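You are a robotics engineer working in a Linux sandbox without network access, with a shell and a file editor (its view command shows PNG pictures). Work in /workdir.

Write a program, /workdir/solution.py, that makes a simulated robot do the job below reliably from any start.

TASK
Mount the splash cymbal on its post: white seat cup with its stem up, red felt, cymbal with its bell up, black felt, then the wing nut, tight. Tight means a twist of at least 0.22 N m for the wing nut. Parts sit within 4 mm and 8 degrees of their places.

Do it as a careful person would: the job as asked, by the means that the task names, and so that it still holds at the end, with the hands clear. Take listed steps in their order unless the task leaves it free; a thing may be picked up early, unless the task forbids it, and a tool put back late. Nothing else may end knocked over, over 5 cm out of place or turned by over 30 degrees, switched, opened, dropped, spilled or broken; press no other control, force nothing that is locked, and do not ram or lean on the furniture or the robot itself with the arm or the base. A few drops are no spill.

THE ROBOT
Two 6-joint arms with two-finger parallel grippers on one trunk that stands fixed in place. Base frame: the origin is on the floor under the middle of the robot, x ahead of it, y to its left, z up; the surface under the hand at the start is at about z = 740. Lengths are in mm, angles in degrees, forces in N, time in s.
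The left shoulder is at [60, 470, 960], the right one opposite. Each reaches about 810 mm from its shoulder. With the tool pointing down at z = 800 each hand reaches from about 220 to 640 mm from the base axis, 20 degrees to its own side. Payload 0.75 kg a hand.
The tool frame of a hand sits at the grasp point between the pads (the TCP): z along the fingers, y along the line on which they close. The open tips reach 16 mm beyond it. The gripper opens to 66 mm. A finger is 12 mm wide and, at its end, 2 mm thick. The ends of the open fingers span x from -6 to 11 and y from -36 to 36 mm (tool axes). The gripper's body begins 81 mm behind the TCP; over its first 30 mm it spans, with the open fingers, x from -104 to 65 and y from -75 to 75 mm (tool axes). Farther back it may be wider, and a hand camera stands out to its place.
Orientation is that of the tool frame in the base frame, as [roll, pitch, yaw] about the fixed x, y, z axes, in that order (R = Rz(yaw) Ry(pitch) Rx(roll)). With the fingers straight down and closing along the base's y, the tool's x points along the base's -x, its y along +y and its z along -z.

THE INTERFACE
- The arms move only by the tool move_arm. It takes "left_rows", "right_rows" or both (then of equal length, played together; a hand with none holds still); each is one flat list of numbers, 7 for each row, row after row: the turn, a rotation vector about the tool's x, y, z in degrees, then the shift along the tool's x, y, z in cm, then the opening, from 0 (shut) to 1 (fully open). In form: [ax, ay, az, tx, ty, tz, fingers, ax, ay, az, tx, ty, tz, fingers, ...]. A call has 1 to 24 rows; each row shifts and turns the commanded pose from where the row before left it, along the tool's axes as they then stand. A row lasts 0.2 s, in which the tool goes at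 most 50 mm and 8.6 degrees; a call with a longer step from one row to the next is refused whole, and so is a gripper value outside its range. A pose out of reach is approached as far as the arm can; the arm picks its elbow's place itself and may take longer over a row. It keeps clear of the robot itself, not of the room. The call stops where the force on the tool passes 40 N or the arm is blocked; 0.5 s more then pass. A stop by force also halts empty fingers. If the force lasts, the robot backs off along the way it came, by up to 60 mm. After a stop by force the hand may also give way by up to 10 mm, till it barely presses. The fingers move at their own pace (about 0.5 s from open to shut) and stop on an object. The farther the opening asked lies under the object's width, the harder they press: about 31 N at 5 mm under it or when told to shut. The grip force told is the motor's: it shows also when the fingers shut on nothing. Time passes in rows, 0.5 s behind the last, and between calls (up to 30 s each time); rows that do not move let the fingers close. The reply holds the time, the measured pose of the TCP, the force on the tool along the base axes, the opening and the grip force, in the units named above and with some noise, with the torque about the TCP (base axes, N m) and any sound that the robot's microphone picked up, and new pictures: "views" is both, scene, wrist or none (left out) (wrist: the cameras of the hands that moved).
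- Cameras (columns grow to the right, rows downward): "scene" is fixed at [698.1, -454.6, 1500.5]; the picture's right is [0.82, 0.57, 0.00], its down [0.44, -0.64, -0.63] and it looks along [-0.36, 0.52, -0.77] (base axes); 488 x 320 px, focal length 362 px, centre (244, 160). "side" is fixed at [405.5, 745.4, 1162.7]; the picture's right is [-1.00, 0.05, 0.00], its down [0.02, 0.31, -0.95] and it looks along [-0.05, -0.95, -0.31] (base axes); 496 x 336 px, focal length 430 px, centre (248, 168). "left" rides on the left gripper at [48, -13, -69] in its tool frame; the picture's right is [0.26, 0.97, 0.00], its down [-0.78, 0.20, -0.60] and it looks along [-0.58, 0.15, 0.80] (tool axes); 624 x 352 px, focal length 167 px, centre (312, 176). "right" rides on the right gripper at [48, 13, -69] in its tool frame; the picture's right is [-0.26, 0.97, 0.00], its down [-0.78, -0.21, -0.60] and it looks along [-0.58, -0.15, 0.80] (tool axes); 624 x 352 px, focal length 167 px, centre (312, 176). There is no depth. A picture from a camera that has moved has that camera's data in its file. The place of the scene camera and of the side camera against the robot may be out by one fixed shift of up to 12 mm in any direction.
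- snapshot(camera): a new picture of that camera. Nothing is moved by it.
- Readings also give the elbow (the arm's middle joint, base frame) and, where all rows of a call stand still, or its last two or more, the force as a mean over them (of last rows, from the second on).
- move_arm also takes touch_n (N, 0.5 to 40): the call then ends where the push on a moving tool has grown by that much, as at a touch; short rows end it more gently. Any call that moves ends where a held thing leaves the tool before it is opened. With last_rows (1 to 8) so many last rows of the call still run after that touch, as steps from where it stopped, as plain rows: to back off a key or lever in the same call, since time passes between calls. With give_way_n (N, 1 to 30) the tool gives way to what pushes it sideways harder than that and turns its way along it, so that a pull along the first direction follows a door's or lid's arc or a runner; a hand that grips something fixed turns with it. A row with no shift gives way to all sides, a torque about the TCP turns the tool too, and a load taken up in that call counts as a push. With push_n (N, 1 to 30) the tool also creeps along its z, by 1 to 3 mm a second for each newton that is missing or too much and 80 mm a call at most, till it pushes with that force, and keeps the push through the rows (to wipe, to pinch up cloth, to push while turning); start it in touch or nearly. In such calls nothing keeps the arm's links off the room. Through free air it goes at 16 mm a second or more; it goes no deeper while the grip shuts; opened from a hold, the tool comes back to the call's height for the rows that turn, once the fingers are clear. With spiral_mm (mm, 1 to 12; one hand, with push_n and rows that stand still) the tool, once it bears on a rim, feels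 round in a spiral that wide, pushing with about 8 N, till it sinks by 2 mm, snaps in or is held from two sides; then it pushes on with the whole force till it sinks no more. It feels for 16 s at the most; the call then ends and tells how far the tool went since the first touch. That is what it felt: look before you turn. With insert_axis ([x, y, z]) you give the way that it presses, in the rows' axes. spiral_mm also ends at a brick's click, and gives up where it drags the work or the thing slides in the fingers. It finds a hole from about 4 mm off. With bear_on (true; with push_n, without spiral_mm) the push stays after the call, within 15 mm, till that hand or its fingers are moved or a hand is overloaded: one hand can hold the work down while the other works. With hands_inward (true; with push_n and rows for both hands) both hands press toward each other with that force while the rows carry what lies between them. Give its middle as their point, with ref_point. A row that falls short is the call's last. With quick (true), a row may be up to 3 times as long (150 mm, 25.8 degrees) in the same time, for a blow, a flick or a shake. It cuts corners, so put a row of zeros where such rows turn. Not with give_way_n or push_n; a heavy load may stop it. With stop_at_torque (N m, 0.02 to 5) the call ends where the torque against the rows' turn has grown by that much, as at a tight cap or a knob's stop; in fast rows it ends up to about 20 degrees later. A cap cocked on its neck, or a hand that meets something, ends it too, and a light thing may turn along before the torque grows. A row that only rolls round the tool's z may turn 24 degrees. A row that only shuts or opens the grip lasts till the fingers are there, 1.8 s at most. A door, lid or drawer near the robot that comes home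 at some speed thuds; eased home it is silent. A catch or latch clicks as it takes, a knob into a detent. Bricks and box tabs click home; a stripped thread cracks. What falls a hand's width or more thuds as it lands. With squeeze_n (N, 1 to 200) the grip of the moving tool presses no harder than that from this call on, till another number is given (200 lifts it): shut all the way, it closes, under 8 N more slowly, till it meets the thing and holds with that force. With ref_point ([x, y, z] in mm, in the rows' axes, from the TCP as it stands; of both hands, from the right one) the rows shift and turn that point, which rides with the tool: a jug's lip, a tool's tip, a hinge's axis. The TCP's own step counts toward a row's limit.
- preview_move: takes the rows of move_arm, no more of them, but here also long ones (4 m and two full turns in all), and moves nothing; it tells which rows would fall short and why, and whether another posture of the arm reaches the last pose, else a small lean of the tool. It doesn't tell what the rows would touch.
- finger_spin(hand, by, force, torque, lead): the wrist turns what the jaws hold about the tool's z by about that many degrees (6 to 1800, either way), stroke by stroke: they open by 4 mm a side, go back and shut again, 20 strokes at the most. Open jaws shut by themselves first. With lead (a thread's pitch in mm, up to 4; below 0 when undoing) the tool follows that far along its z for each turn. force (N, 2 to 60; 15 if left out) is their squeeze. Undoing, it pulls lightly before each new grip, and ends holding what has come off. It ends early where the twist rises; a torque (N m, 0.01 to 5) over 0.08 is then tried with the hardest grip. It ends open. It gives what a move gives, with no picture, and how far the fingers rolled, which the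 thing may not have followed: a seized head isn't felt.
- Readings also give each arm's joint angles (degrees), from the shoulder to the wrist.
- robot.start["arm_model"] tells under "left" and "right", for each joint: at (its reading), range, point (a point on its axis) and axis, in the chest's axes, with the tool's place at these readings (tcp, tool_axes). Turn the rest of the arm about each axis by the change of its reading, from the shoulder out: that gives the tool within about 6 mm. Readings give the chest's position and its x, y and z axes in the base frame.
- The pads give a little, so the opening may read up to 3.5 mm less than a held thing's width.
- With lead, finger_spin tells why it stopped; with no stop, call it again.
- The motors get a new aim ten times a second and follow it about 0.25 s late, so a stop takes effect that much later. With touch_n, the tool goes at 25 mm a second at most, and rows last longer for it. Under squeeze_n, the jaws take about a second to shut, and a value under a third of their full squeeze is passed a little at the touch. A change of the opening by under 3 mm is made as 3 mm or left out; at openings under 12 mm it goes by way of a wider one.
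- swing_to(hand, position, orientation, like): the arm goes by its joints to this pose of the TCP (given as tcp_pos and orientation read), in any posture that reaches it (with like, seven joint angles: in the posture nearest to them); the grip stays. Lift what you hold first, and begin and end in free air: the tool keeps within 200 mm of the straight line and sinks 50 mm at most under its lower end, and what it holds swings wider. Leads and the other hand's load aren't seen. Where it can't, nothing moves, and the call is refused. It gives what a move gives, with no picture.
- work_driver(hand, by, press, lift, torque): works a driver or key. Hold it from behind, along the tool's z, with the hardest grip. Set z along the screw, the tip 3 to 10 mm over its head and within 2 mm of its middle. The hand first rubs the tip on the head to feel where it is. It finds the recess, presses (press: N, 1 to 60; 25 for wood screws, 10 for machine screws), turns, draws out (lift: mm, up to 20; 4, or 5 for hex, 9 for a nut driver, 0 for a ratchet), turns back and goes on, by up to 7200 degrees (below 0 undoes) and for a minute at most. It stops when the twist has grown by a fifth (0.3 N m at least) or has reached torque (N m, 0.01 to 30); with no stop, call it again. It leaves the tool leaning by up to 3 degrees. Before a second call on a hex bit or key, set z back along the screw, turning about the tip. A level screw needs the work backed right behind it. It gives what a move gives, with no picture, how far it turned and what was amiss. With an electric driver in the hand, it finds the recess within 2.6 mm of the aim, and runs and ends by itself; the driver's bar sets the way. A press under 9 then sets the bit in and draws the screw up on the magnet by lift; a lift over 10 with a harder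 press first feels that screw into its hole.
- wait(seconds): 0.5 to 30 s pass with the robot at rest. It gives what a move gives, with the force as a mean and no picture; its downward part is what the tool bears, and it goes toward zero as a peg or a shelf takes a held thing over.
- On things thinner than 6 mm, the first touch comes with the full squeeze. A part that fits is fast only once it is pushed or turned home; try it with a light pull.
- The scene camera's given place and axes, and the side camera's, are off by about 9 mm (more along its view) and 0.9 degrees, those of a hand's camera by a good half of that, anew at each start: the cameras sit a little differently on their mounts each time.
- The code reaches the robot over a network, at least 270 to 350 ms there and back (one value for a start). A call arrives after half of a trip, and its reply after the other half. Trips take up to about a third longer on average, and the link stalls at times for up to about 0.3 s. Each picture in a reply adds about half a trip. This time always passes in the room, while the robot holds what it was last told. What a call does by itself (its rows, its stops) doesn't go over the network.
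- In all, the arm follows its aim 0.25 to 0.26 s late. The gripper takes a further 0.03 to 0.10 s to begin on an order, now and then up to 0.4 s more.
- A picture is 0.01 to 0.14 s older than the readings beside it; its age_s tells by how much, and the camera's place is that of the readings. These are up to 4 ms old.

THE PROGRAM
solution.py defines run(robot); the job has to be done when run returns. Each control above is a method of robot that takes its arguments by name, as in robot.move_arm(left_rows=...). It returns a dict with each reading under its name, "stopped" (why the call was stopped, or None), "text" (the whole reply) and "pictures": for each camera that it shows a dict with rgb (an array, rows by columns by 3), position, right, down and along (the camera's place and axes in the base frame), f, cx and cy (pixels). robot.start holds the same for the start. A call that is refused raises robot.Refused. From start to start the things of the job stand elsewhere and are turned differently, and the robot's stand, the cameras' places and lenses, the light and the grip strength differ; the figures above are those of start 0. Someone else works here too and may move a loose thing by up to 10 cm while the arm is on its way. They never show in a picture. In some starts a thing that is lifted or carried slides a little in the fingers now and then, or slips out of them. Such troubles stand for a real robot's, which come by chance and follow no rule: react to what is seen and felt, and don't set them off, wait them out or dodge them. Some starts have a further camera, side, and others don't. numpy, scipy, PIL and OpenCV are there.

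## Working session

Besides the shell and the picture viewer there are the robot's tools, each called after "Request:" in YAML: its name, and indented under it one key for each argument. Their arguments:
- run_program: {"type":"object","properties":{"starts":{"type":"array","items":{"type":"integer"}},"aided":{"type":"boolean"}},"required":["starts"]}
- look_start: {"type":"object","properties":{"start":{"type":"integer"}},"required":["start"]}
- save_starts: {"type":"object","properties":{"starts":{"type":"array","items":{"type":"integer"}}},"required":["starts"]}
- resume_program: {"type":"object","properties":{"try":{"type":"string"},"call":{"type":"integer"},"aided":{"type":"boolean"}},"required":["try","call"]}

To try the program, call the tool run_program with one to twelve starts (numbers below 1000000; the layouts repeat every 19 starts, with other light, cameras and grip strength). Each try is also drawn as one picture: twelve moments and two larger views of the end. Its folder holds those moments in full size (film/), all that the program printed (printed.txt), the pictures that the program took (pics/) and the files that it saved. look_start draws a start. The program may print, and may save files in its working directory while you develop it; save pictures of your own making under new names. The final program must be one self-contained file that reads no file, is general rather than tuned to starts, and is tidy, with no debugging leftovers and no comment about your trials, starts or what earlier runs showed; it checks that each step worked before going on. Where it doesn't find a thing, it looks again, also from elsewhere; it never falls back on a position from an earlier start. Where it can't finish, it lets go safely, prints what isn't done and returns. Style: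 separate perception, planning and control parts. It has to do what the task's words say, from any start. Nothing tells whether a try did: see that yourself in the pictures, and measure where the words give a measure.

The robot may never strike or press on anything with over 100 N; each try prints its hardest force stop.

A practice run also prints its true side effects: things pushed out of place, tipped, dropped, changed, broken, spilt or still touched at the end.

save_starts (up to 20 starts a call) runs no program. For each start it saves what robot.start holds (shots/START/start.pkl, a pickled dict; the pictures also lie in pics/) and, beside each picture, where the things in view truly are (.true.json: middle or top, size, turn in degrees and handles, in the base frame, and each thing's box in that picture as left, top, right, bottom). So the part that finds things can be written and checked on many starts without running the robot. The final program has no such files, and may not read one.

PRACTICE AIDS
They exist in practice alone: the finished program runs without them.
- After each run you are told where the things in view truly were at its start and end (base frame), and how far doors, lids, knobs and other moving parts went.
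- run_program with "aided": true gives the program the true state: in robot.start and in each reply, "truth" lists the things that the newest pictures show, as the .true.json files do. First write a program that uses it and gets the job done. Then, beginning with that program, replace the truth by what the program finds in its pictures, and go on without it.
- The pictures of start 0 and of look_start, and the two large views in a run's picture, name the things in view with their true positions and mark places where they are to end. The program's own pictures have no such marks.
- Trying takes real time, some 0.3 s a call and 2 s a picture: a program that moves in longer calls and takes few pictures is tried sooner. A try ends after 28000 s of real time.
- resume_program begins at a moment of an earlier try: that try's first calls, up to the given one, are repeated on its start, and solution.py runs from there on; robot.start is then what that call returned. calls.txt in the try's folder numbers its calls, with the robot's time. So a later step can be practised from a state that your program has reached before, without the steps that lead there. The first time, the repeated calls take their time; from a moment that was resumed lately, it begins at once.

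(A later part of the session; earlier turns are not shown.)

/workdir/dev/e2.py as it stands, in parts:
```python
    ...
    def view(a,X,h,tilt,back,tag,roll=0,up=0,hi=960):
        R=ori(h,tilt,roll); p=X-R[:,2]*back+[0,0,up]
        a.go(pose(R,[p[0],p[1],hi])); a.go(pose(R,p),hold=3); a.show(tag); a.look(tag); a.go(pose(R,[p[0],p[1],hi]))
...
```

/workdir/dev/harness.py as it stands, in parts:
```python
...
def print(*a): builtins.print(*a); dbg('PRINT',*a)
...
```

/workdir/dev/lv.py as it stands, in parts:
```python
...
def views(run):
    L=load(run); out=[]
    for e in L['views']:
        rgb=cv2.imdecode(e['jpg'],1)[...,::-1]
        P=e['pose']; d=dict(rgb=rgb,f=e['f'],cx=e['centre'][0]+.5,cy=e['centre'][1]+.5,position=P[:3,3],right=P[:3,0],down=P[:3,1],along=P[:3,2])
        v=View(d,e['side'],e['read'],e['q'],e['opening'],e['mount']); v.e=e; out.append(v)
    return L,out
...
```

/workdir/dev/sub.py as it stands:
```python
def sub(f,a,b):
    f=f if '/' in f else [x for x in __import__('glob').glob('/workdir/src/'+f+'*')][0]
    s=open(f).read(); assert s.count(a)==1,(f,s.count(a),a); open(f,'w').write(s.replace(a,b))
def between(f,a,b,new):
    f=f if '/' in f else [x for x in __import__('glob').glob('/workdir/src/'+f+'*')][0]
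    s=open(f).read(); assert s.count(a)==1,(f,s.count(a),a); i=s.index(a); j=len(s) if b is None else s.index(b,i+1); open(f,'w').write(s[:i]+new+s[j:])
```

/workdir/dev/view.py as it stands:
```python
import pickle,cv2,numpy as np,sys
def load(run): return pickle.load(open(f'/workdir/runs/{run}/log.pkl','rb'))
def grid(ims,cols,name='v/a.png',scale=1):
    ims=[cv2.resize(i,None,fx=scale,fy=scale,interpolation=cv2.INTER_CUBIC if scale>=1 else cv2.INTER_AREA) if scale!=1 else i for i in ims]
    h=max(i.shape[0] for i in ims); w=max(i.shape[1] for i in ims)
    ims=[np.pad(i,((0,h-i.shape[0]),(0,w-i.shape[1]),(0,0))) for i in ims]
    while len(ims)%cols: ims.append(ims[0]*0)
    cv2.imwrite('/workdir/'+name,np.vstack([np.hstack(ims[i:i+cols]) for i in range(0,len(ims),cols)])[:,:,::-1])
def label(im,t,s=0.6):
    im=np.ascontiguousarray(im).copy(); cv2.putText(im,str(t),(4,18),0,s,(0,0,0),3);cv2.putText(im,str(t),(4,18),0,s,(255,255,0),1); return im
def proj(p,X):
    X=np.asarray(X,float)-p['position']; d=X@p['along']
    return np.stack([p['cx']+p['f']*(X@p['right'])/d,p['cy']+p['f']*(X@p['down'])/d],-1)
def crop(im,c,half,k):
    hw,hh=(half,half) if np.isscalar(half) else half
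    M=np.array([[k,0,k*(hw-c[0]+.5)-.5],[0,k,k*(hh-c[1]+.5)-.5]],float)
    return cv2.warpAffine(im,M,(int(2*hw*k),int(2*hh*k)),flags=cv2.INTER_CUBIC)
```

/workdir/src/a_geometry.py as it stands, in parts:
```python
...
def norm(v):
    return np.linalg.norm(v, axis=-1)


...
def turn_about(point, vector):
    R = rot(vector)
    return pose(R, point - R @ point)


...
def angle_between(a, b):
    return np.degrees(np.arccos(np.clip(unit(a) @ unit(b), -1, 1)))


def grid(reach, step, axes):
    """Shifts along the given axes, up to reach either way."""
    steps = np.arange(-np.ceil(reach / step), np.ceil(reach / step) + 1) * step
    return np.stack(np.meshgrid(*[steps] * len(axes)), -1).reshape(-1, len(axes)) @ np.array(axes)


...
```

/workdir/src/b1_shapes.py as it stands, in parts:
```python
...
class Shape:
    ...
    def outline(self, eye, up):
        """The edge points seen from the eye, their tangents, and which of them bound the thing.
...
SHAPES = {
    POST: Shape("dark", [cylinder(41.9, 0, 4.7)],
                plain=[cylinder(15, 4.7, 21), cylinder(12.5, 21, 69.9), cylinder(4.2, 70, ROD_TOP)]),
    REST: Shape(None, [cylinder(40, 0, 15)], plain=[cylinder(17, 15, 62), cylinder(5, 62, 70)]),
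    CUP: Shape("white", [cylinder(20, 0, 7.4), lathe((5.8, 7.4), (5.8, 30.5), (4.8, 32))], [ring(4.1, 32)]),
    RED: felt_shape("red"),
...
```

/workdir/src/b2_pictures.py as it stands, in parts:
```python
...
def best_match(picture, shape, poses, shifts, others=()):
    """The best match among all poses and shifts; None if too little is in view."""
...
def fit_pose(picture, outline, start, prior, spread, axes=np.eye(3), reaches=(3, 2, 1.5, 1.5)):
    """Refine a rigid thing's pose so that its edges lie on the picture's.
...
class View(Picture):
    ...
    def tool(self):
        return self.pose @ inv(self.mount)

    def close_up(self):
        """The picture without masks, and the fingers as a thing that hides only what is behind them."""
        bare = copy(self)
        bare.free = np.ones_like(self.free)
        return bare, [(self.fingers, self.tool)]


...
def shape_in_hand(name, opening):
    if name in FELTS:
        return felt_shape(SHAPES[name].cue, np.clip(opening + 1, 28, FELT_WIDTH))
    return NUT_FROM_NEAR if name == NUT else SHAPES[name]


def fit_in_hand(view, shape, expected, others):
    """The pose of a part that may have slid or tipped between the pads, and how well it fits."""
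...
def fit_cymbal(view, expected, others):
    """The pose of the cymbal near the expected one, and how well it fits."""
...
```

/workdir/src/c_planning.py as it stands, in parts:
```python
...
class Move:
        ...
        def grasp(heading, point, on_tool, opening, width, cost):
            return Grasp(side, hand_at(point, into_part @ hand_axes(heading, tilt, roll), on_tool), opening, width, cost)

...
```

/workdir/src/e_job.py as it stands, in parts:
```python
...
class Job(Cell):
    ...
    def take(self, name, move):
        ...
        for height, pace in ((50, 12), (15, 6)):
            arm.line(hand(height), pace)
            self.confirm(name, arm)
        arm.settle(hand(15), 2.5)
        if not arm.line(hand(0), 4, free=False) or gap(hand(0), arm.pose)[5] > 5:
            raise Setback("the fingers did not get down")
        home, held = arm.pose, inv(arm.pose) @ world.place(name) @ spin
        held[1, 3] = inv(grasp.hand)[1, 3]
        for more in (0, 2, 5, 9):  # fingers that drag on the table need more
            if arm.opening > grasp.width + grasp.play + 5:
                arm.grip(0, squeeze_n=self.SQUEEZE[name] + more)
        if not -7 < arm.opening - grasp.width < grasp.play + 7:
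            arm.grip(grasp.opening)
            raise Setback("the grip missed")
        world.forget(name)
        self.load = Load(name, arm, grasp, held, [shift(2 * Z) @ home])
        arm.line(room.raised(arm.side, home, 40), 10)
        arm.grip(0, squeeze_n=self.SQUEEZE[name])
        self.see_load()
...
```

```bash
cd /workdir && cat dev/harness.py dev/x_re.py dev/x_fb.py rs.sh d.sh s.sh mk.sh dev/lv.py
```

```text
# ---- dev harness
import pickle, builtins, traceback, os, zlib, base64
np.set_printoptions(precision=1,suppress=True,linewidth=220)
_f=open('dev.txt','w'); _S={}
def dbg(*a): builtins.print(f"#{_S['r'].n}",*a,file=_f,flush=True)
def print(*a): builtins.print(*a); dbg('PRINT',*a)
TN={'seat cup':CUP,'red cymbal felt':RED,'black cymbal felt':BLACK,'splash cymbal':CYMBAL,'wing nut':NUT}
VIEWS=[]; SAGS=[]; CHECK={}; RESUME=None
class Spy:
    def __init__(s,robot): s.r=robot; s.start=robot.start; s.Refused=robot.Refused; s.n=0; s.t=0; s.truth={}; s.calls=[]; s._tr(robot.start)
    def _tr(s,r):
        for t in r.get('truth') or []: s.truth[TN.get(t['name'],t['name'])]=dict(t,n=s.n)
    def __getattr__(s,name):
        def f(**k):
            try: r=getattr(s.r,name)(**k)
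            except s.Refused as e: dbg('REFUSED',name,str(e)[:200]); raise
            s.n+=1; s.t=r.get('t',s.t); s._tr(r); s.last=r
            s.calls.append((name,k,{a:b for a,b in r.items() if a!='pictures'}))
            extra=[l[:150] for l in r.get('text','').split('\n') if l and not l.startswith(('left_','right_','t:','chest','picture','left joints','right joints','stops so far','stopped in'))]
            if name!='snapshot' and (extra or r.get('stopped')): dbg('  !',name,(r.get('stopped') or '')[:90],*extra)
            return r
        return f
def tru(name):
    t=_S['r'].truth.get(name)
    return '' if t is None or t['n']!=_S['r'].n else f"true {np.array(t['centre']).astype(int)} y{t['yaw']:.0f} t{t['tilt']:.0f} z{t['foot_top_z'][0]-TABLE:.0f}"
def dp(name,T): return f"{apply(T,SHAPES[name].middle)} y{heading_of(T[:3,0]):.0f} t{angle_between(T[:3,2],Z):.0f}"
def hook(owner,name,after=None,before=None):
    old=getattr(owner,name) if owner else globals()[name]
    def new(*a,**k):
        if before: before(*a,**k)
        r=old(*a,**k)
        if after: after(r,*a,**k)
        return r
    setattr(owner,name,new) if owner else globals().__setitem__(name,new)
def _pack(e):
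    v=e.pop('v',None)
    if v: e.update(side=v.side,read=v.read,q=v.q,opening=v.opening,mount=v.mount,pose=v.pose,f=v.f,centre=v.centre,jpg=cv2.imencode('.jpg',v.rgb.astype(np.uint8)[...,::-1],[cv2.IMWRITE_JPEG_QUALITY,97,cv2.IMWRITE_JPEG_SAMPLING_FACTOR,cv2.IMWRITE_JPEG_SAMPLING_FACTOR_444])[1])
def _view(v,arm):
    if VIEWS and len(VIEWS)>12: _pack(VIEWS[-1])
    VIEWS.append(dict(n=_S['r'].n,v=v,fits=[],truth=dict(_S['r'].truth)))
hook(Arm,'photograph',_view)
def _obs(there,W,v):
    e=[e for e in VIEWS if e.get('v') is v][0]; e.update(things={n:W.place(n) for n in W.attitudes},there=dict(there),on=set(W.on_post))
    dbg('  look',v.side[0],v.tool[:3,3].round(),'corr',gap(_S['T0'],v.tool)[3:],''.join({CYMBAL:'y'}.get(k,k[0] if k!=CUP else 'c').upper() if x else {CYMBAL:'y'}.get(k,k[0] if k!=CUP else 'c') for k,x in there.items()))
hook(World,'observe',_obs,lambda W,v:_S.update(T0=W.aim(v).tool))
def _fit(name,T): VIEWS[-1]['fits'].append((name,T))
hook(World,'find',lambda r,W,n,*a,**k: dbg('find',n,r and dp(n,W.place(n)),tru(n)))
hook(None,'rest_match',lambda r,p,n,*a: _S.__setitem__('sc',_S.get('sc',[])+[r and round(float(r.score),2)]))
hook(World,'match',lambda r,W,n,*a: (dbg('match',n,_S['sc'],r and dp(n,r.pose),tru(n)),r and _fit(n,r.pose)),lambda *a:_S.update(sc=[]))
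hook(None,'fit_in_hand',lambda r,v,sh,E,o: (lambda n:(dbg('  hand',n,f'{r[1]:.2f}','d',gap(inv(v.tool)@E,inv(v.tool)@r[0]),dp(n,r[0]),tru(n),'op',v.opening),_fit(n,r[0])))(_S['j'].load.name))
hook(None,'fit_cymbal',lambda r,v,E,o: (dbg('  cymbal',f'{r[1]:.2f}','d',gap(E,r[0]),dp(CYMBAL,r[0]),tru(CYMBAL)),_fit(CYMBAL,r[0])))
hook(None,'find_on_post',lambda r,n,v,s,o: (dbg('  onpost',n,r and f'{r.score:.2f} {gap(s,r.pose)[3:]} y{heading_of(r.pose[:3,0]):.0f} t{angle_between(r.pose[:3,2],Z):.0f}',tru(n)),r and _fit(n,r.pose)))
def _plan(m,name,*a):
    T=m.start@m.grasp.hand; G=m.goal@m.grasp.hand
    dbg('PLAN',name,m.grasp.side,f"{m.cost:.0f} w{m.grasp.width}{"L" if m.grasp.play else ""} t{angle_between(T[:3,2],-Z):.0f} h{heading_of(T[:3,2]):.0f} at {m.start[:2,3]} ->",'post' if m.mounts else (m.goal[:2,3],'up' if upright(m.goal) else 'lie'),f"t{angle_between(G[:3,2],-Z):.0f} h{heading_of(G[:3,2]):.0f}")
hook(None,'plan_part',_plan)
hook(None,'plan_cymbal',lambda g,*a: dbg('PLAN cymbal',g.side,g.roll,g.taking,g.placing,round(g.cost))); hook(None,'plan_forks',lambda g,*a: dbg('PLAN forks',[(f.side,f.tilt,round(f.heading)) for f in g]))
def _line(r,a,goal,pace=12,free=True,**k):
    m=gap(goal,a.pose)
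    if not free or norm(m[3:])>4: dbg('  move',a.side[0],'' if free else 'contact',a.pose[:3,3],'miss',m,'F',np.array(_S['r'].last[a.side+'_contact_force']))
hook(Arm,'line',_line)
hook(Arm,'roll',lambda r,a,ang,pace=20,**k: (k or ang==2) and 'rolls' in _S and _S['rolls'].append(f"{_S['fork'].roll(a.pose):.0f}:{a.twist:.2f}{'' if r else '!'}"))
hook(Job,'stroke',lambda r,j,a,f,nut: dbg('  stroke',a.side[0],r,f"from {f.first_roll(nut):.0f}",*_S['rolls'],'off',gap(f.hand(nut,0),a.pose)[3:]),lambda j,a,f,nut:_S.update(fork=f,rolls=[]))
hook(Arm,'settle',lambda r,a,g,*x: norm(_S['m'])>1.5 and dbg('  settle',_S['m'],gap(g,a.pose)[3:]),lambda a,g,*x:_S.update(m=gap(g,a.pose)[3:]))
hook(Arm,'grip',lambda r,a,o,**k: o==0 and dbg('  grip',a.opening))
hook(Arm,'seek',lambda r,a,*x: dbg('  seek',a.pose[:3,3]))
hook(Job,'__init__',lambda r,j,robot:_S.update(j=j))
hook(Room,'spare',lambda r,*a: _S.setdefault('sp',[]).append(round(r))); hook(Room,'route',lambda r,*a: (len(r)>1 or _S['sp'][-1]<0) and dbg('  route',len(r),_S['sp']),lambda *a:_S.update(sp=[]))
def _check(j,name,step):
    w=j.world
    if _S['r'].n not in CHECK: dbg('STEP',name,getattr(step,'__name__',''))
    CHECK[_S['r'].n]=pickle.dumps(dict(world={k:v for k,v in vars(w).items() if k!='kinematics'},heights=j.height_map.heights.astype(np.int16),
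        arms={s:{k:v for k,v in vars(a).items() if k not in('robot','world','kinematics')} for s,a in j.arms.items()},
        job={k:v for k,v in vars(j).items() if k in('last_at','tight')},reserved=[T for _,T in j.reserved],model=_S['model'],n=_S['r'].n))
hook(Job,'persist',None,_check); hook(None,'plan_forks',None,lambda *a:_check(_S['j'],'turn',None))
def _resume(robot,c):
    robot.n=c['n']; robot.start={'chest position':[0,0,960],'arm_model':c['model']}
    def init(a,r,side,world): a.robot,a.world,a.kinematics=r,world,world.kinematics[side]; a.trim=a.lead=np.zeros(6); vars(a).update(c['arms'][side]); a.target=a.q
    Arm.__init__=init
    def survey(j):
        vars(j.world).update(c['world']); vars(j).update(c['job']); j.reserved=[(Shape(None,[cylinder(45,0,40)]),T) for T in c.get('reserved',[])]; j.height_map.heights=c['heights'].astype(float); j.height_map.carve([],[])
    Job.survey=survey; Job.find_all=lambda j,v:None; cw=Job.clear_way; Job.clear_way=lambda j:(setattr(Job,"clear_way",cw), None if j.world.on_post else cw(j))
_run=run
def run(robot):
    robot=_S['r']=Spy(robot)
    if RESUME: _resume(robot,pickle.loads(zlib.decompress(base64.b64decode(RESUME))))
    _S['model']=robot.start['arm_model']
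    try: _run(robot)
    except Exception: dbg(traceback.format_exc()); builtins.print('CRASH',traceback.format_exc()[-300:])
    finally:
        dbg('END t',robot.t); j=_S['j']
        for e in VIEWS: _pack(e)
        pickle.dump(dict(views=VIEWS,calls=robot.calls,model=_S['model'],state=j.world.state,cov=j.world.covariance,heights=j.height_map.heights,sags=SAGS,check=CHECK),open('log.pkl','wb'))
# ---- dev: resume at a later call than the checkpoint's; FORGET names the thing that has fallen
_fa=Job.run
def _jrun(j):
    j.survey(); Job.survey=lambda j:None
    for a in j.arms.values():
        a._note(_S['r'].r.start); a.stopped=None; a.aim=a.q-a._sag(a.q); a.relax()
    j.last_at[FORGET]=j.world.middle(FORGET); j.world.forget(FORGET); _fa(j)
Job.run=_jrun
FORGET=NUT
FORGET=BLACK
#!/bin/bash
# usage: rs.sh RUN CALL [extra files]: build solution.py that resumes from the checkpoint
cd /workdir; r=$1; n=$2; shift 2; ./mk.sh "$@"; python - $r $n <<'P'
import pickle,sys,zlib,base64
C=pickle.load(open(f'/workdir/runs/{sys.argv[1]}/log.pkl','rb'))['check']
open('/workdir/solution.py','a').write('\nRESUME=%r\n'%base64.b64encode(zlib.compress(C[int(sys.argv[2])])))
P
#!/bin/bash
# compact dev log of the newest run (or the given one)
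r=${1:+$(ls -d /workdir/runs/*$1 | tail -1)}; r=${r:-$(ls -d /workdir/runs/* | tail -1)}; sed 's/  */ /g; s/\[ /[/g; s/ \]/]/g; s/\. / /g; s/\.\]/]/g; s/; the commanded pose.*//' $r/dev.txt
#!/bin/bash
# short account of runs with the given number
for r in /workdir/runs/$1*; do b=$(basename $r); echo "== $b $(grep END $r/dev.txt) strokes $(grep -c ' stroke' $r/dev.txt) stops $(grep -c '  ! move_arm stop' $r/dev.txt) seeks $(grep -c '  seek' $r/dev.txt)"; /workdir/d.sh $b | grep -E "PRINT|REFUSED|limit|blocked|Error" | cut -c1-130; /workdir/d.sh $b | grep " stroke" | tail -${2:-1} | cut -c1-200; done
#!/bin/bash
# usage: mk.sh [extra files]; "final" leaves out the harness
cd /workdir; if [ "$1" = final ]; then cat src/[a-e]*.py > solution.py; else cat src/[a-e]*.py dev/harness.py "$@" > solution.py; fi; python -m py_compile solution.py && rm -rf __pycache__
from ld import *
def views(run):
    L=load(run); out=[]
    for e in L['views']:
        rgb=cv2.imdecode(e['jpg'],1)[...,::-1]
        P=e['pose']; d=dict(rgb=rgb,f=e['f'],cx=e['centre'][0]+.5,cy=e['centre'][1]+.5,position=P[:3,3],right=P[:3,0],down=P[:3,1],along=P[:3,2])
        v=View(d,e['side'],e['read'],e['q'],e['opening'],e['mount']); v.e=e; out.append(v)
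    return L,out
if __name__=='__main__':
    import sys
    run=sorted(glob.glob('/workdir/runs/*'+sys.argv[1]))[-1].split('/')[-1]; L,V=views(run); ims=[]
    ns=eval(sys.argv[2]); half=int(sys.argv[3]) if len(sys.argv)>3 else 0
    for v in V:
        if v.e['n'] in ns:
            fits=v.e['fits']; c=v.project(apply(fits[-1][1],SHAPES[fits[-1][0]].middle)) if fits and half else v.project(apply(v.tool,TIP)) if half else v.centre
            h=half or (312,176); k=200/half if half else 1
            im=crop(u8(v,0.8),c,h,k); bare,fg=v.close_up()
            for n,T in fits: dots(im,v.project(bare.outline(NUT_FROM_NEAR if n==NUT else SHAPES[n],T,fg).points),c,h,k)
            ims.append(label(im,v.e['n']))
    montage(ims,min(len(ims),4 if half else 3))
```

```bash
cd /workdir && ./d.sh 066_start117 | awk -F'[# ]' '$2>=360 && $2<=432' | cut -c1-190 | head -70; cat src/b1_shapes.py
```

```text
#360 look r [666 -103 809] corr [0 -0 0.1] B
#362 look r [665 -102 774] corr [0 0 -0] B
#363 move r contact [665.7 -103.1 759.4] miss [0.1 0.1 0.2 -0.2 -0 0.5] F [-4.8 -4 2.4]
#365 grip 0.0
#366 look r [665 -106 797] corr [-0 -0 -0] 
#366 hand black felt 0.42 d [0.8 9.1 -1.3 -0 -0 -3.4] [671.5 -105.5 785.8] y-1 t10 true [677 -102 746] y29 t0 z0 op 0.0
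#366 PRINT black felt: it slipped out of the fingers; trying again
#366 STEP seat cup mount
#366 PLAN seat cup right 0 w37 t15 h0 at [482.8 -193.9] -> post t15 h40
#366 route 4 [-30, -41, -18, -18, -30, -18, -22, -18]
#372 look r [463 -207 908] corr [-0 -0.2 -0] PRC
#374 look r [484 -194 809] corr [0.6 0.2 0.1] PRC
#376 look r [483 -193 774] corr [-0.1 -0.1 0.3] PRC
#377 move r contact [482.1 -193.4 759] miss [0.1 0 -0.1 -0.4 0.4 0.2] F [-0.8 -1.3 1.2]
#378 grip 37.4
#380 grip 37.4
#381 look r [482 -194 798] corr [-0.1 0.2 -0.3] PR
#381 hand seat cup 0.75 d [0.3 -1.6 -0.5 1.4 -0.1 0.1] [480.7 -194 794.5] y0 t2 true [484 -195 794] y143 t2 z38 op 37.4
#385 look r [510 -48 895] corr [0.2 -0.2 0.2] PY
#385 hand seat cup 0.80 d [0.2 -4.5 -0.1 0 -0.1 2.6] [508.4 -49.1 888.9] y41 t5 true [512 -50 889] y-176 t5 z131 op 37.4
#387 move r contact [509.6 -48.4 879.1] miss [0.2 -0.5 0.2 0.6 -0.4 4.2] F [7.9 5.2 2.8]
#388 ! move_arm stopped in row 4 (right hand): it sank and bears again, or is held from two sides; the com the right tool went since the first touch: [3.4, 8.8, -6.6]
#389 seek [513.1 -40.5 873.7]
#390 look r [514 -40 873] corr [0 0.3 -0.1] PY
#390 hand seat cup 0.28 d [3.9 4.6 -0.7 2.1 -0.3 -2.2] [510.9 -41.5 869.2] y42 t5 true [519 -38 870] y-178 t27 z103 op 37.4
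#392 look r [510 -49 895] corr [0.1 -0.1 0.1] PY
#392 hand seat cup 0.38 d [3 3.7 -0.5 2.3 -0.2 -0.4] [506.7 -50.6 888.8] y40 t5 true [515 -47 891] y-180 t31 z123 op 37.4
#394 move r contact [508.3 -47.1 877.6] miss [0.2 0.1 0.1 -0.5 1.1 2.8] F [3.4 1.9 -0.4]
#395 ! move_arm stopped in row 4 (right hand): it sank and bears again, or is held from two sides; the com the right tool went since the first touch: [3.7, 8.0, -6.6]
#396 seek [513.5 -37.8 864.8]
#397 look r [514 -38 865] corr [-0.1 0 -0.2] PY
#397 hand seat cup 0.26 d [2.7 1 -0.7 0.4 0.1 0.2] [511.8 -38.2 858.3] y42 t4 true [522 -33 861] y174 t49 z90 op 37.4
#399 look r [510 -50 897] corr [0.1 -0.1 0.1] PY
#399 hand seat cup 0.32 d [2.1 1.4 -0.4 -6.7 0.7 -9.4] [511.3 -47 901.7] y40 t3 true [518 -46 893] y170 t53 z122 op 37.4
#402 settle [1.5 1.4 1.8] [-0.1 0.3 4.2]
#403 move r contact [511.3 -50 877.8] miss [-0.1 0.1 -0.1 0 -1.7 2.9] F [8.1 6.9 -0.2]
#404 ! move_arm the right tool went since the first touch: [1.4, 9.0, -38.4]
#405 seek [512.8 -36.9 829.3]
#406 look r [513 -37 829] corr [-0.4 0.3 -0] P
#406 hand seat cup 0.37 d [-2 -1.4 0.8 -1.5 -0.3 2.6] [513.5 -37.5 821.2] y41 t5 true [525 -29 823] y150 t77 z52 op 37.4
#407 move r [507.6 -51.1 899.8] miss [-0.1 0.1 -0.1 -1.2 -2.7 3] F [-6.7 -5.8 -1]
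#408 look r [509 -51 900] corr [0.3 -0.5 -0] PY
#408 hand seat cup 0.36 d [3.5 6.6 -0.3 -7.7 -0.4 -8] [512.9 -47.1 903] y40 t8 true [521 -44 891] y140 t83 z122 op 37.4
#410 settle [-1.6 0.5 3.5] [0.5 0.2 0.6]
#411 move r contact [508.7 -45 879.3] miss [0.5 -0.3 0.4 -0.1 0.8 4.5] F [10.4 7.1 1.6]
#412 ! move_arm stopped in row 4 (right hand): it sank and bears again, or is held from two sides; the com the right tool went since the first touch: [-3.3, 9.8, -27.4]
#413 seek [506.7 -34.3 836.7]
#414 look r [507 -34 837] corr [-0 0.2 -0.2] PY
#414 hand seat cup 0.37 d [0 0.8 -0.1 -1.6 0.8 1.8] [506.6 -32.8 829.5] y43 t2 true [520 -25 829] y146 t80 z60 op 37.4
#416 look r [510 -50 897] corr [0.1 -0.2 0.3] PY
#416 hand seat cup 0.27 d [2.8 -0.3 -0.3 -7.8 -0.7 -7] [512.8 -47.6 899.5] y40 t3 true [522 -42 889] y140 t83 z120 op 37.4
#418 move r contact [506.5 -47.9 887.9] miss [0.6 -0.8 -0.1 0.3 0.6 13] F [6.7 5 6.2]
#419 ! move_arm the right tool went since the first touch: [-0.4, 8.2, -44.0]
#420 seek [506.3 -38.1 843.2]
#421 look r [507 -38 843] corr [-0.3 0.3 -0.2] PY
#421 hand seat cup 0.33 d [1.3 -0.6 -0.1 -8.5 0 6.4] [511.9 -32.4 832.3] y42 t4 true [520 -29 834] y142 t83 z65 op 37.4
#423 look r [510 -51 897] corr [0.3 -0.3 0.1] PY
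#423 hand seat cup 0.23 d [2.5 -1.9 -0.3 -8.8 -0.5 -6.2] [513.4 -47.3 898.6] y40 t3 true [523 -42 888] y139 t84 z119 op 37.2
#425 move r contact [510.2 -49.6 886] miss [0.7 -0.8 0.1 1.5 1.4 11.2] F [7.5 6.1 2.5]
#426 ! move_arm stopped in row 4 (right hand): it sank and bears again, or is held from two sides; the com the right tool went since the first touch: [-1.9, 7.5, -24.2]
#427 seek [508.3 -40 840.5]
#428 look r [509 -40 840] corr [-0 0.1 -0.1] PY
#428 hand seat cup 0.33 d [-1.1 -2.5 0.3 -5.4 -0.2 3.2] [511.4 -37.9 832] y42 t6 true [522 -31 832] y144 t81 z63 op 37.2
#428 PRINT seat cup: it would not go onto the rod; trying again
#429 grip 37.2


# ======================================================================================
# Perception: the shapes of the things
# ======================================================================================

POST, REST = "post", "cymbal rest"
PARTS = CUP, RED, CYMBAL, BLACK, NUT = "seat cup", "red felt", "cymbal", "black felt", "wing nut"
FELTS = (RED, BLACK)
FELT_WIDTH = 37.4
ROD_TOP = 118.0
HOLE = Z * 19.5
# Heights of the undersides over the table: of the cymbal on its rest, and of the parts on the post.
ON_REST = 44.0
SEATS = {CUP: 70.0, RED: 77.6, CYMBAL: 71.8, BLACK: 92.0, NUT: 103.5}


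class Shape:
    """A thing of convex pieces, with its origin in the middle of its underside and z along its hole.

    The outlines of the pieces and the closed lines show as edges; plain pieces only hide things.
    cue names the colour that sets the thing off from the table; without one, edges alone count.
    """

    def __init__(self, cue, pieces, lines=(), plain=()):
        self.cue, self.pieces, self.lines = cue, pieces, list(lines)
        self.solids = [np.unique(ConvexHull(piece).equations.round(3), axis=0) for piece in (*pieces, *plain)]
        self.columns = [(norm(piece[:, :2]).max(), piece[:, 2].max()) for piece in (*pieces, *plain)]
        self.corners = np.vstack([*pieces, *plain])
        self.radius, self.height = np.max(self.columns, axis=0)
        self.middle = Z * np.vstack(pieces)[:, 2].max() / 2

    def blocks(self, starts, ends):
        """Which of the straight ways from starts to ends pass through the thing."""
        blocked = np.zeros(len(starts), bool)
        for planes in self.solids:
            a, b = (points @ planes[:, :3].T + planes[:, 3] + 0.15 for points in (starts, ends))
            cut = a / np.where(a == b, 1e-9, a - b)
            enter = np.where(a > 0, np.where(b < 0, cut, 2), 0).max(1)
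            blocked |= enter < np.where((a <= 0) & (b > 0), cut, 1).min(1)
        return blocked

    def contains(self, points):
        return np.any([(points @ planes[:, :3].T + planes[:, 3] < 0.4).all(1) for planes in self.solids], axis=0)

    def outline(self, eye, up):
        """The edge points seen from the eye, their tangents, and which of them bound the thing.

        Chrome mirrors the table in its sides, so only the edges of its upper faces count.
        """
        sight = unit(self.middle - eye)
        right = unit(np.cross(sight, Z + 0.01 * X))
        loops = []
        for piece in self.pieces:
            seen = (piece - eye) @ np.c_[right, np.cross(sight, right), sight]
            flat = (500 * seen[:, :2] / np.maximum(seen[:, 2:], 1)).astype(np.float32)
            loops.append(piece[cv2.convexHull(flat, clockwise=True, returnPoints=False)[:, 0]])
        edges = [along_loop(loop, 1.6 + self.radius / 40) for loop in loops + self.lines]
        points, tangents = (np.vstack(part) for part in zip(*edges))
        outer = np.arange(len(points)) < sum(len(edge[0]) for edge in edges[:len(loops)])
        visible = ~self.blocks(points, eye[None])
        if self.cue == "chrome":
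            visible &= ~self.contains(points + 3 * up)
        bounding = outer & ~self.blocks(points, 2 * points - eye)
        return points[visible], tangents[visible], bounding[visible]

    def resting(self, tip, roll=0):
        """The thing's pose when it is rolled about its hole and tipped about x, with its middle over the origin."""
        R = rot(X * tip) @ rot(Z * roll)
        return pose(R, np.r_[-(R @ self.middle)[:2], -(self.corners @ R[2]).min()])


def lathe(*profile):
    return np.vstack([ring(radius, z, 120 if radius > 35 else 48) for radius, z in profile])


def cylinder(radius, foot, top):
    return lathe((radius, foot), (radius, top))


def felt_shape(cue, width=FELT_WIDTH):
    """A felt, pressed to an oval of this width along y."""
    squash = np.array([1, width / FELT_WIDTH, 1])
    return Shape(cue, [cylinder(FELT_WIDTH / 2, 0, 12) * squash], [ring(6.8, z) * squash for z in (0, 12)])


def nut_shape(cue):
    wing = np.array([(10.3, 0, 3), (20, 0, 8.5), (23.5, 0, 20), (22, 0, 24.5), (17, 0, 25), (14.5, 0, 24), (10, 0, 14)])
    faces = [[wing * [side, 1, 1] + Y * y for y in (-2.5, 2.5)] for side in (1, -1)]
    return Shape(cue, [cylinder(10.5, 0, 14), *map(np.vstack, faces)],
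                 [*faces[0], *faces[1], *(ring(radius, z) for radius in (4, 10.5) for z in (0, 14))])


SHAPES = {
    POST: Shape("dark", [cylinder(41.9, 0, 4.7)],
                plain=[cylinder(15, 4.7, 21), cylinder(12.5, 21, 69.9), cylinder(4.2, 70, ROD_TOP)]),
    REST: Shape(None, [cylinder(40, 0, 15)], plain=[cylinder(17, 15, 62), cylinder(5, 62, 70)]),
    CUP: Shape("white", [cylinder(20, 0, 7.4), lathe((5.8, 7.4), (5.8, 30.5), (4.8, 32))], [ring(4.1, 32)]),
    RED: felt_shape("red"),
    BLACK: felt_shape("dark"),
    CYMBAL: Shape("gold", [lathe((76, 0), (76, 1), (32, 9.5)), lathe((32, 9.5), (25, 17.5), (20, 19.5))],
                  [ring(6.7, 19.5)]),
    NUT: nut_shape("chrome"),
}
NUT_FROM_NEAR = nut_shape(None)
# The angle by which a part is tipped when it lies on its side.
TIPPED = {CUP: 121, RED: 90, BLACK: 90, NUT: 90}


def upright(T):
    return T[2, 2] > 0.9


def upside_down(T):
    return T[2, 2] < -0.9


def attitudes(name, fallen):
    """The poses in which a thing may rest with its middle over the table's origin."""
    shape = SHAPES[name]
    turned = lambda angles, *lie: [pose(rot(Z * angle), Z * TABLE) @ shape.resting(*lie) for angle in angles]
    if name == NUT:
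        lies = [(90, 0)] + [(90, -20), (90, 20), (126, 0)] * fallen  # on its boss, on one wing too, or on both
        stands = [T for tip in (0, 180)[:1 + fallen] for T in turned(range(0, 180, 10), tip)]
        return stands + [T for lie in lies for T in turned(range(0, 360, 10), *lie)]
    if name == CYMBAL:
        return [shift(Z * (TABLE + height)) for height in (ON_REST, 0)[:1 + fallen]]
    return turned([0], 0) + (turned(range(0, 360, 12), TIPPED[name]) if fallen and name != POST else [])
```

```bash
cd /workdir && for r in runs/06[3-6]*; do ./d.sh $(basename $r) 2>/dev/null | grep -E " hand (cup|red|black|nut|seat|wing)" ; done | awk '{for(i=1;i<=NF;i++) if($i ~ /^0\.[0-9][0-9]$|^1\.00$/){print $3, $i; break}}' | python -c "
import sys,collections,numpy as np
d=collections.defaultdict(list)
for l in sys.stdin:
    a,b=l.split(); d[a].append(float(b))
for k,v in d.items(): print(k,len(v),np.percentile(v,[0,2,5,10,25,50,75]).round(2))
"
```

```text
wing 52 [0.4  0.49 0.52 0.57 0.6  0.64 0.7 ]
seat 48 [0.23 0.26 0.27 0.33 0.52 0.66 0.72]
red 47 [0.64 0.68 0.72 0.75 0.81 0.85 0.87]
black 39 [0.32 0.35 0.41 0.54 0.69 0.79 0.84]
```

```bash
cd /workdir && for r in runs/05[6-9]* runs/06[0-5]*; do b=$(basename $r); [ -f $r/dev.txt ] && ./d.sh $b 2>/dev/null | grep -B2 -A2 "first touch" | grep -E "first touch|contact|hand " | sed -E 's/.*(held from two sides|move_arm).*first touch:/ touch/; s/ F \[.*//; s/ d \[[^]]*\]//' | cut -c1-90 | tr '\n' '|' | cut -c1-330 | sed "s/^/$b /"; echo; done | grep . | head -60
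```

```text
057_start68 #289 hand wing nut 0.74 [565.8 0.5 884.9] y40 t1 true [558 -2 886] y40 t0 z133 op 20.5|#291 move r contact [562.5 -2.3 878.8] miss [0.1 -0.3 -0.2 0 0.1 3.8]| touch [0.1, 0.4, -6.1]|
057_start71 #255 move r contact [506 -54.6 871.7] miss [0.1 -0.1 -0.2 0.3 -0.2 -0.9]| touch [1.5, -0.1, -8.9]|
057_start72 #99 move l contact [510.2 52.7 875.6] miss [-0.2 -0.3 -0.1 1.5 -0.7 5]| touch [4.6, -4.2, -6.0]|#106 move l contact [509.4 51.5 870.8] miss [-0.4 -0.1 -0 1 -1.2 4.7]| touch [-0.5, 2.4, -8.5]|#109 hand seat cup 0.56 [516.4 50.1 869.8] y159 t2 true [513 47 869] y-128 t14 z108 op 37.|#110 move l contact [510 53.2 861.4] miss [-0.4 
057_start73 #119 move l contact [506.2 1 874.3] miss [-0.1 -0.2 0.1 1.4 -0.5 4.9]| touch [-2.2, 0.5, -6.4]|#122 hand seat cup 0.58 [513.4 -0.9 868.4] y160 t5 true [513 -1 868] y-55 t15 z105 op 37.8|#123 move l contact [503.5 1 865.6] miss [-0.3 -0.3 0.2 -0.5 -1 12]| touch [1.5, -0.4, -3.2]|#126 move l contact [505.4 1.5 826.4] miss [0.1 -0.
057_start74 #198 move l contact [507.7 48.4 874.5] miss [-0 0.2 0.1 0 0.7 0.1]| touch [1.1, -1.0, -4.9]|
057_start75 #79 hand seat cup 0.65 [508.4 50.8 890.7] y169 t1 true [508 50 891] y-89 t1 z134 op 38.4|#81 move l contact [501.9 51.5 874.5] miss [-0.3 -0.1 0.2 0.3 -0.6 4.1]| touch [1.1, -0.7, -3.2]|#233 hand wing nut 0.68 [507.8 50.5 886.7] y-40 t1 true [509 49 887] y-40 t0 z134 op 20.5|#235 move l contact [509.5 51.3 872.3] miss [0.1 0 0.1
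058_start65 #123 hand seat cup 0.77 [515.3 96.8 870.5] y71 t0 true [510 99 870] y-88 t1 z114 op 11.5|#124 move r contact [512.9 89.9 874] miss [0.7 -0.1 0 1.1 1.1 6.4]| touch [-0.3, 0.0, -31.8]|#127 move r contact [512.5 89.1 841.5] miss [0.1 0 -0 0.7 0.2 0.8]|#236 hand wing nut 0.71 [515.3 97.5 886.5] y-50 t1 true [511 100 887] y130 t1 z13
058_start76 #220 move r contact [499.9 -51.6 873.6] miss [-0.1 0.5 0 -0.6 0.7 0.9]| touch [2.5, 0.8, -5.7]|
058_start77 #89 hand seat cup 0.64 [515.2 100.2 889] y-40 t1 true [512 100 888] y18 t1 z132 op 39.0|#91 move l contact [516.4 96.9 874.8] miss [-0.3 -0.4 0 1.1 -1.3 3.3]| touch [-1.4, 1.4, -6.4]|#212 move l contact [515.1 98.6 875.1] miss [0.2 0.1 -0.1 -0.6 -0 3.9]| touch [-0.2, -0.4, -6.7]|
058_start78 #228 hand wing nut 0.64 [513.3 -48.5 886.3] y40 t1 true [511 -51 887] y-140 t1 z134 op 20.|#230 move r contact [510.9 -48.3 873.3] miss [0.1 0.1 -0 -0 0.8 -0.1]| touch [2.1, 1.7, -6.0]|
058_start79 #240 move r contact [507 -62.3 871.6] miss [-0.4 0 0.1 -0.2 -0.1 -0.2]| touch [0.1, 0.0, -7.1]|
058_start80 #214 move l contact [504 -48.4 877.4] miss [0.1 -0.1 -0.3 -0.1 -0 3.5]| touch [1.3, -2.0, -0.4]|
058_start81 #207 hand wing nut 0.66 [556 102.2 886.1] y171 t0 true [559 99 887] y170 t3 z133 op 20.7|#209 move l contact [552.9 104.6 871.7] miss [-0 0.1 0.3 0.5 0.8 -1.5]| touch [0.9, -0.3, -6.9]|
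058_start82 #130 move r contact [508 -52 876.9] miss [0.3 -0.3 0.1 0.1 1.4 6.1]| touch [0.3, -3.5, -48.1]|#296 move r contact [511 -53.3 876.1] miss [0.5 -0.5 0.3 1.7 -0 3.8]| touch [0.3, -0.6, -6.5]|
059_start80 #163 move l contact [503.9 -48.6 877.6] miss [-0.1 -0.1 -0.1 0.1 0.3 3.5]| touch [-0.7, 1.6, -2.4]|
059_start83 #502 move r contact [510.8 -49.8 874.7] miss [0.5 -0.7 -0.2 0.9 2 5.9]| touch [3.1, -2.1, -8.4]|
059_start84 #149 move r contact [516.5 103.8 877.5] miss [0.9 0 -0.2 -0.3 2.1 6.9]| touch [0.3, 1.4, -35.3]|#158 move r contact [517.8 100.6 875.7] miss [-0.2 0 -0.2 1.1 -0.8 5.1]| touch [-1.9, 2.0, -10.6]|#161 hand seat cup 0.34 [517.9 106.1 861.9] y59 t6 true [518 114 863] y-61 t66 z91 op 37.4|#162 move r contact [516.8 104 864.4] miss [0
060_start80 #128 move l contact [506.6 -48.5 877.1] miss [-0.4 -0.6 -0.1 2.4 -0.7 4.5]| touch [-0.6, -0.1, -8.0]|#131 hand seat cup 0.31 [511.7 -55.6 868.9] y-50 t3 true [520 -63 867] y178 t50 z96 op 37.|#132 move l contact [507.4 -50.1 868.6] miss [-1.1 -0.9 -0.1 3.2 -2.3 11]| touch [8.9, -3.3, -5.7]|#135 move l contact [509.7 -50.7 842.4]
060_start84 #143 hand seat cup 0.70 [518.2 101.5 864.8] y50 t0 true [510 100 863] y-155 t1 z107 op 38.|#144 move r contact [514.4 96.6 858.2] miss [0.2 0 -0 -1.4 -0.1 2.6]| touch [0.0, 0.5, -3.1]|#147 move r contact [515.5 98.1 828.8] miss [0.2 -0.3 -0 -0.3 1.4 0.2]|#319 hand wing nut 0.69 [519.4 100.2 883.4] y170 t1 true [511 99 884] y-10 
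060_start87 #354 hand wing nut 0.69 [566 3 885.5] y40 t1 true [559 -1 886] y-140 t1 z133 op 20.5|#356 move r contact [562.3 0.5 878.1] miss [0.1 -0.2 0.1 0.5 0.6 4.2]| touch [0.4, 0.8, -6.1]|
061_start101 #245 hand wing nut 0.72 [512.8 -53.7 892.2] y-161 t2 true [510 -52 891] y20 t3 z137 op 20.|#247 move r contact [509.3 -53.5 874.5] miss [0.3 -0.5 -0.3 0.8 -0.3 5.6]| touch [-0.2, 2.5, -6.5]|
061_start104 #148 hand seat cup 0.65 [511.2 -47.8 867.9] y39 t1 true [510 -50 868] y-12 t1 z112 op 39.1|#149 move r contact [510.3 -47.2 864.1] miss [0.1 -0.2 0.3 0.6 0.6 7.1]| touch [0.8, 0.6, -22.0]|#152 move r contact [510.6 -47.2 831.4] miss [0.4 -0.4 -0.1 0.9 0.7 1.4]|#278 move r contact [503.8 -50.2 874.5] miss [0.2 -0.3 0.3 -0.4 0.5 2
061_start106 #267 hand wing nut 0.71 [564.4 1.2 890.2] y-120 t2 true [558 -1 891] y60 t5 z136 op 20.5|#269 move r contact [561.2 -8.9 871] miss [0.5 -0.2 0.1 1.2 0.4 1.3]| touch [-0.1, -0.2, -6.7]|
061_start89 #151 move l contact [513.5 51.9 859.8] miss [0.1 0 0 1 -0.6 2.4]|#152 move l contact [513.1 52 833.9] miss [0.1 -0 -0 0.5 -0.6 3.5]| touch [2.3, -1.6, -3.1]|#344 move l contact [516.6 47.9 865.9] miss [0.2 -0.2 -0 -0.1 -0.5 1]| touch [-1.2, 1.0, -4.8]|
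061_start90 #244 move r contact [507.7 -53.3 880.1] miss [0.2 -0.1 -0.3 0.4 -0.7 3.7]| touch [3.8, 1.4, -6.1]|
061_start91 #236 move l contact [515 54.5 871.8] miss [0.2 0.2 -0 0.3 0.8 -0.8]| touch [2.9, -2.5, -10.0]|
061_start92 #173 hand seat cup 0.71 [508.8 1.3 888.2] y109 t0 true [507 0 888] y-89 t1 z132 op 39.3|#175 move l contact [509.2 12.5 875] miss [0 -0 -0.1 1 0.4 4.8]| touch [-0.3, -1.2, -47.4]|#317 hand wing nut 0.70 [510.1 3.4 886.7] y160 t2 true [508 0 888] y-20 t1 z135 op 20.5|#319 move l contact [502.8 5.5 873.1] miss [0.2 -0.3 -0.1 0.6 -
064_start89 #362 hand wing nut 0.64 [514.2 55.4 886.5] y171 t3 true [512 53 888] y-10 t2 z134 op 20.5|#364 move l contact [505.6 53.2 872.5] miss [-0.1 0.1 -0.1 -1 -0.3 0.2]| touch [1.1, -0.3, -3.4]|
065_start107 #134 move l contact [472.6 258.1 874.3] miss [-0.2 -0.4 0.2 1.3 -0.4 4.9]| touch [-2.0, -0.8, -46.9]|#264 hand wing nut 0.58 [469.3 257.1 878] y-0 t2 true [469 255 879] y0 t4 z125 op 20.3|#266 move l contact [474.1 255.8 882.5] miss [-0 -0.1 0.2 1.1 -0.4 3.5]| touch [-0.9, 0.5, -6.3]|
065_start110 #222 move l contact [508.2 55.4 876] miss [0.1 -0.1 0.1 -0.6 0 3.5]| touch [0.0, -1.9, -5.5]|
065_start111 #338 move l contact [507.2 7.6 877.3] miss [0 0.2 -0.2 -0.5 -0.3 3.3]| touch [0.9, -2.9, -6.0]|
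065_start112 #272 move l contact [510.9 46.8 875.3] miss [0.1 -0.1 0.1 0.9 0.2 -2.9]| touch [1.5, -1.2, -3.1]|
065_start113 #236 move l contact [504.9 51.5 876.7] miss [0.1 0.1 0.1 -0.8 -0.3 -1.3]| touch [0.9, 0.0, -13.3]|
065_start114 #115 move r contact [509.8 -51.9 876] miss [0.1 0 0 0.4 0.4 4.6]| touch [0.6, 0.0, -47.3]|#240 move r contact [509.7 -52.4 879.6] miss [-0.1 0.3 0.1 0.4 -0.6 -0.1]| touch [-1.2, -1.1, -6.5]|
065_start115 #232 move l contact [517.1 98.3 877.6] miss [0.1 -0.3 0.1 1.6 1 4]| touch [-1.1, -1.3, -9.3]|
065_start116 #252 hand wing nut 0.62 [511.8 -48.4 884] y40 t1 true [509 -50 885] y40 t1 z132 op 20.4|#254 move r contact [511.9 -49.3 873.5] miss [-0.2 0 0.1 0.6 -0 0]| touch [1.3, 1.1, -7.6]|
065_start125 #244 hand wing nut 0.69 [565.5 1.4 885.1] y39 t1 true [559 0 885] y-141 t1 z132 op 20.7|#246 move r contact [564.7 -0.1 874.5] miss [-0.2 0.2 -0.2 -0.2 -0.4 -1.2]| touch [2.3, 1.9, -4.0]|
```

```bash
cd /workdir && cat dev/ld.py dev/sub.py | head -60; python - <<'E'
import sys; sys.path.insert(0,'dev')
from sub import *
sub('e','''        for more in (0, 2, 5, 9):  # fingers that drag on the table need more
            if arm.opening > grasp.width + grasp.play + 5:
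''','''        for more in (0, 2, 5, 9):  # fingers that drag on the table need more
            if not more or arm.opening > grasp.width + grasp.play + 5:
''')
E
grep -n "play" src/*.py | grep -v _play
```

```text
import glob,pickle
for _f in sorted(glob.glob('/workdir/src/[a-e]*.py')): exec(compile(open(_f).read(),_f,'exec'))
from view import load,label,crop
from view import grid as montage
np.set_printoptions(precision=2,suppress=True,linewidth=220)
TN={'seat cup':CUP,'red cymbal felt':RED,'black cymbal felt':BLACK,'splash cymbal':CYMBAL,'wing nut':NUT}
POSTS={0:(510,-50),1:(510,100),2:(510,-50),3:(510,-50),4:(510,-50),5:(560,100),6:(510,-50),7:(510,-50),8:(510,100),9:(510,-50),10:(510,50),11:(560,0),12:(489,256),13:(510,50),14:(510,-50),15:(510,50),16:(510,0),17:(510,50),18:(510,50)}
def readpose(r,s): return pose(Rotation.from_euler('xyz',r[s+'_orientation'],degrees=True).as_matrix(),r[s+'_tcp_pos'])
def u8(pic,g=1): return (255*(np.clip(pic.rgb,0,255)/255)**g).astype(np.uint8)
def dots(im,uv,c,half,k,col=(0,255,255)):
    hw,hh=(half,half) if np.isscalar(half) else half
    for u in np.reshape(uv,(-1,2)):
        if abs(u).max()<2000: cv2.circle(im,(int(round(((u[0]-c[0]+hw+.5)*k-.5)*4)),int(round(((u[1]-c[1]+hh+.5)*k-.5)*4))),4,col,-1,cv2.LINE_AA,2)
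    return im
def sub(f,a,b):
    f=f if '/' in f else [x for x in __import__('glob').glob('/workdir/src/'+f+'*')][0]
    s=open(f).read(); assert s.count(a)==1,(f,s.count(a),a); open(f,'w').write(s.replace(a,b))
def between(f,a,b,new):
    f=f if '/' in f else [x for x in __import__('glob').glob('/workdir/src/'+f+'*')][0]
    s=open(f).read(); assert s.count(a)==1,(f,s.count(a),a); i=s.index(a); j=len(s) if b is None else s.index(b,i+1); open(f,'w').write(s[:i]+new+s[j:])
src/b3_world.py:45:    def tie(self, name, base, attitude, play):
src/b3_world.py:46:        """Note that a thing is centred on another, within the play."""
src/b3_world.py:51:        self.covariance[slot, slot] += play ** 2
src/c_planning.py:167:    Where the part is left to turn in the fingers, it may be wider by the play.
src/c_planning.py:174:    play: float = 0.0
src/e_job.py:334:            if not more or arm.opening > grasp.width + grasp.play + 5:
src/e_job.py:336:        if not -7 < arm.opening - grasp.width < grasp.play + 7:
```

```bash
cd /workdir && python - <<'E'
import sys; sys.path.insert(0,'dev')
from sub import *
between('b2','def fit_in_hand(','def fit_cymbal(','''def fit_in_hand(view, shape, expected, others):
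    """The pose of a part that may have slid or tipped between the pads, and how well it fits."""
    bare, fingers = view.close_up()
    axes, others = view.tool[:3, :3], fingers + others

    def fit_near(prior, reach):
        match = best_match(bare, shape, [prior], grid(reach, 0.7, axes.T[::2]), others)
        return [fit_pose(bare, lambda T: bare.outline(shape, T, others), start, prior, [2, 8, 2, 3, 0.7, 3], axes,
                         (5, 3, 2, 1.5)) for start in (prior, match.pose if match else prior)]

    best = max(fit_near(expected, 8), key=lambda fit: fit[1])
    if best[1] < 0.6:
        tipped = [turn_about(view.tool[:3, 3], axes[:, 1] * angle) @ expected for angle in range(-90, 91, 15) if angle]
        other = max((fit for T in tipped for fit in fit_near(T, 5)), key=lambda fit: fit[1])
        best = other if other[1] > max(best[1] + 0.12, 0.5) else best
    return best


''')
E
cat > dev/t_tip.py <<'E'
from lv import *
import sys,time,os
for run in sys.argv[1:]:
  for r in sorted(glob.glob('/workdir/runs/'+run+'*')):
    if not os.path.exists(r+'/log.pkl'): continue
    L,V=views(r.split('/')[-1])
    for v in V:
        e=v.e
        if v.opening>45 or v.opening<8 or not e['fits']: continue
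        name,T=e['fits'][-1]
        if name==CYMBAL or norm(T[:3,3]-v.tool[:3,3])>35: continue
        t=e['truth'].get(name)
        sh=shape_in_hand(name,v.opening); others=[(SHAPES[n],P) for n,P in e.get('things',{}).items() if n!=name]
        t0=time.process_time(); F,share=fit_in_hand(v,sh,T,others); dt=time.process_time()-t0
        tilt=angle_between(F[:3,2],Z); old=angle_between(T[:3,2],Z); true=t['tilt'] if t and t['n']==e['n'] else -1
        if dt>0.5 or abs(tilt-true)>8 and true>=0: print(r[-12:],e['n'],name,f'share {share:.2f} tilt {old:.0f}->{tilt:.0f} true {true:.0f} {dt:.1f}s')
E
cd dev; export OMP_NUM_THREADS=1; python t_tip.py 066 060_start80 059_start84 057_start72 057_start73 065 | head -90
```

```text
066_start117 397 seat cup share 0.34 tilt 4->4 true 49 0.4s
066_start117 406 seat cup share 0.34 tilt 5->6 true 77 0.4s
066_start117 414 seat cup share 0.40 tilt 2->8 true 80 0.4s
066_start117 416 seat cup share 0.32 tilt 3->6 true 83 0.4s
066_start117 421 seat cup share 0.31 tilt 4->5 true 83 0.4s
066_start117 423 seat cup share 0.57 tilt 3->72 true 84 0.4s
066_start117 428 seat cup share 0.31 tilt 6->7 true 81 0.4s
/060_start80 131 seat cup share 0.30 tilt 3->3 true 50 0.3s
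/057_start72 109 seat cup share 0.61 tilt 2->6 true 14 0.0s
/057_start72 222 wing nut share 0.66 tilt 8->12 true 4 0.1s
065_start107 269 wing nut share 0.57 tilt 2->3 true 0 0.6s
065_start110 225 wing nut share 0.60 tilt 2->2 true 4 0.6s
065_start111 276 wing nut share 0.55 tilt 90->87 true 90 0.5s
065_start112 264 wing nut share 0.58 tilt 0->0 true 1 0.6s
065_start113 223 wing nut share 0.53 tilt 0->10 true 0 0.5s
065_start113 230 wing nut share 0.62 tilt 9->9 true 1 0.1s
065_start113 234 wing nut share 0.56 tilt 6->11 true 9 0.7s
065_start113 239 wing nut share 0.58 tilt 4->3 true 0 0.7s
065_start114 67 wing nut share 0.42 tilt 87->87 true 90 0.6s
065_start125 59 wing nut share 0.50 tilt 90->85 true 90 0.6s
```

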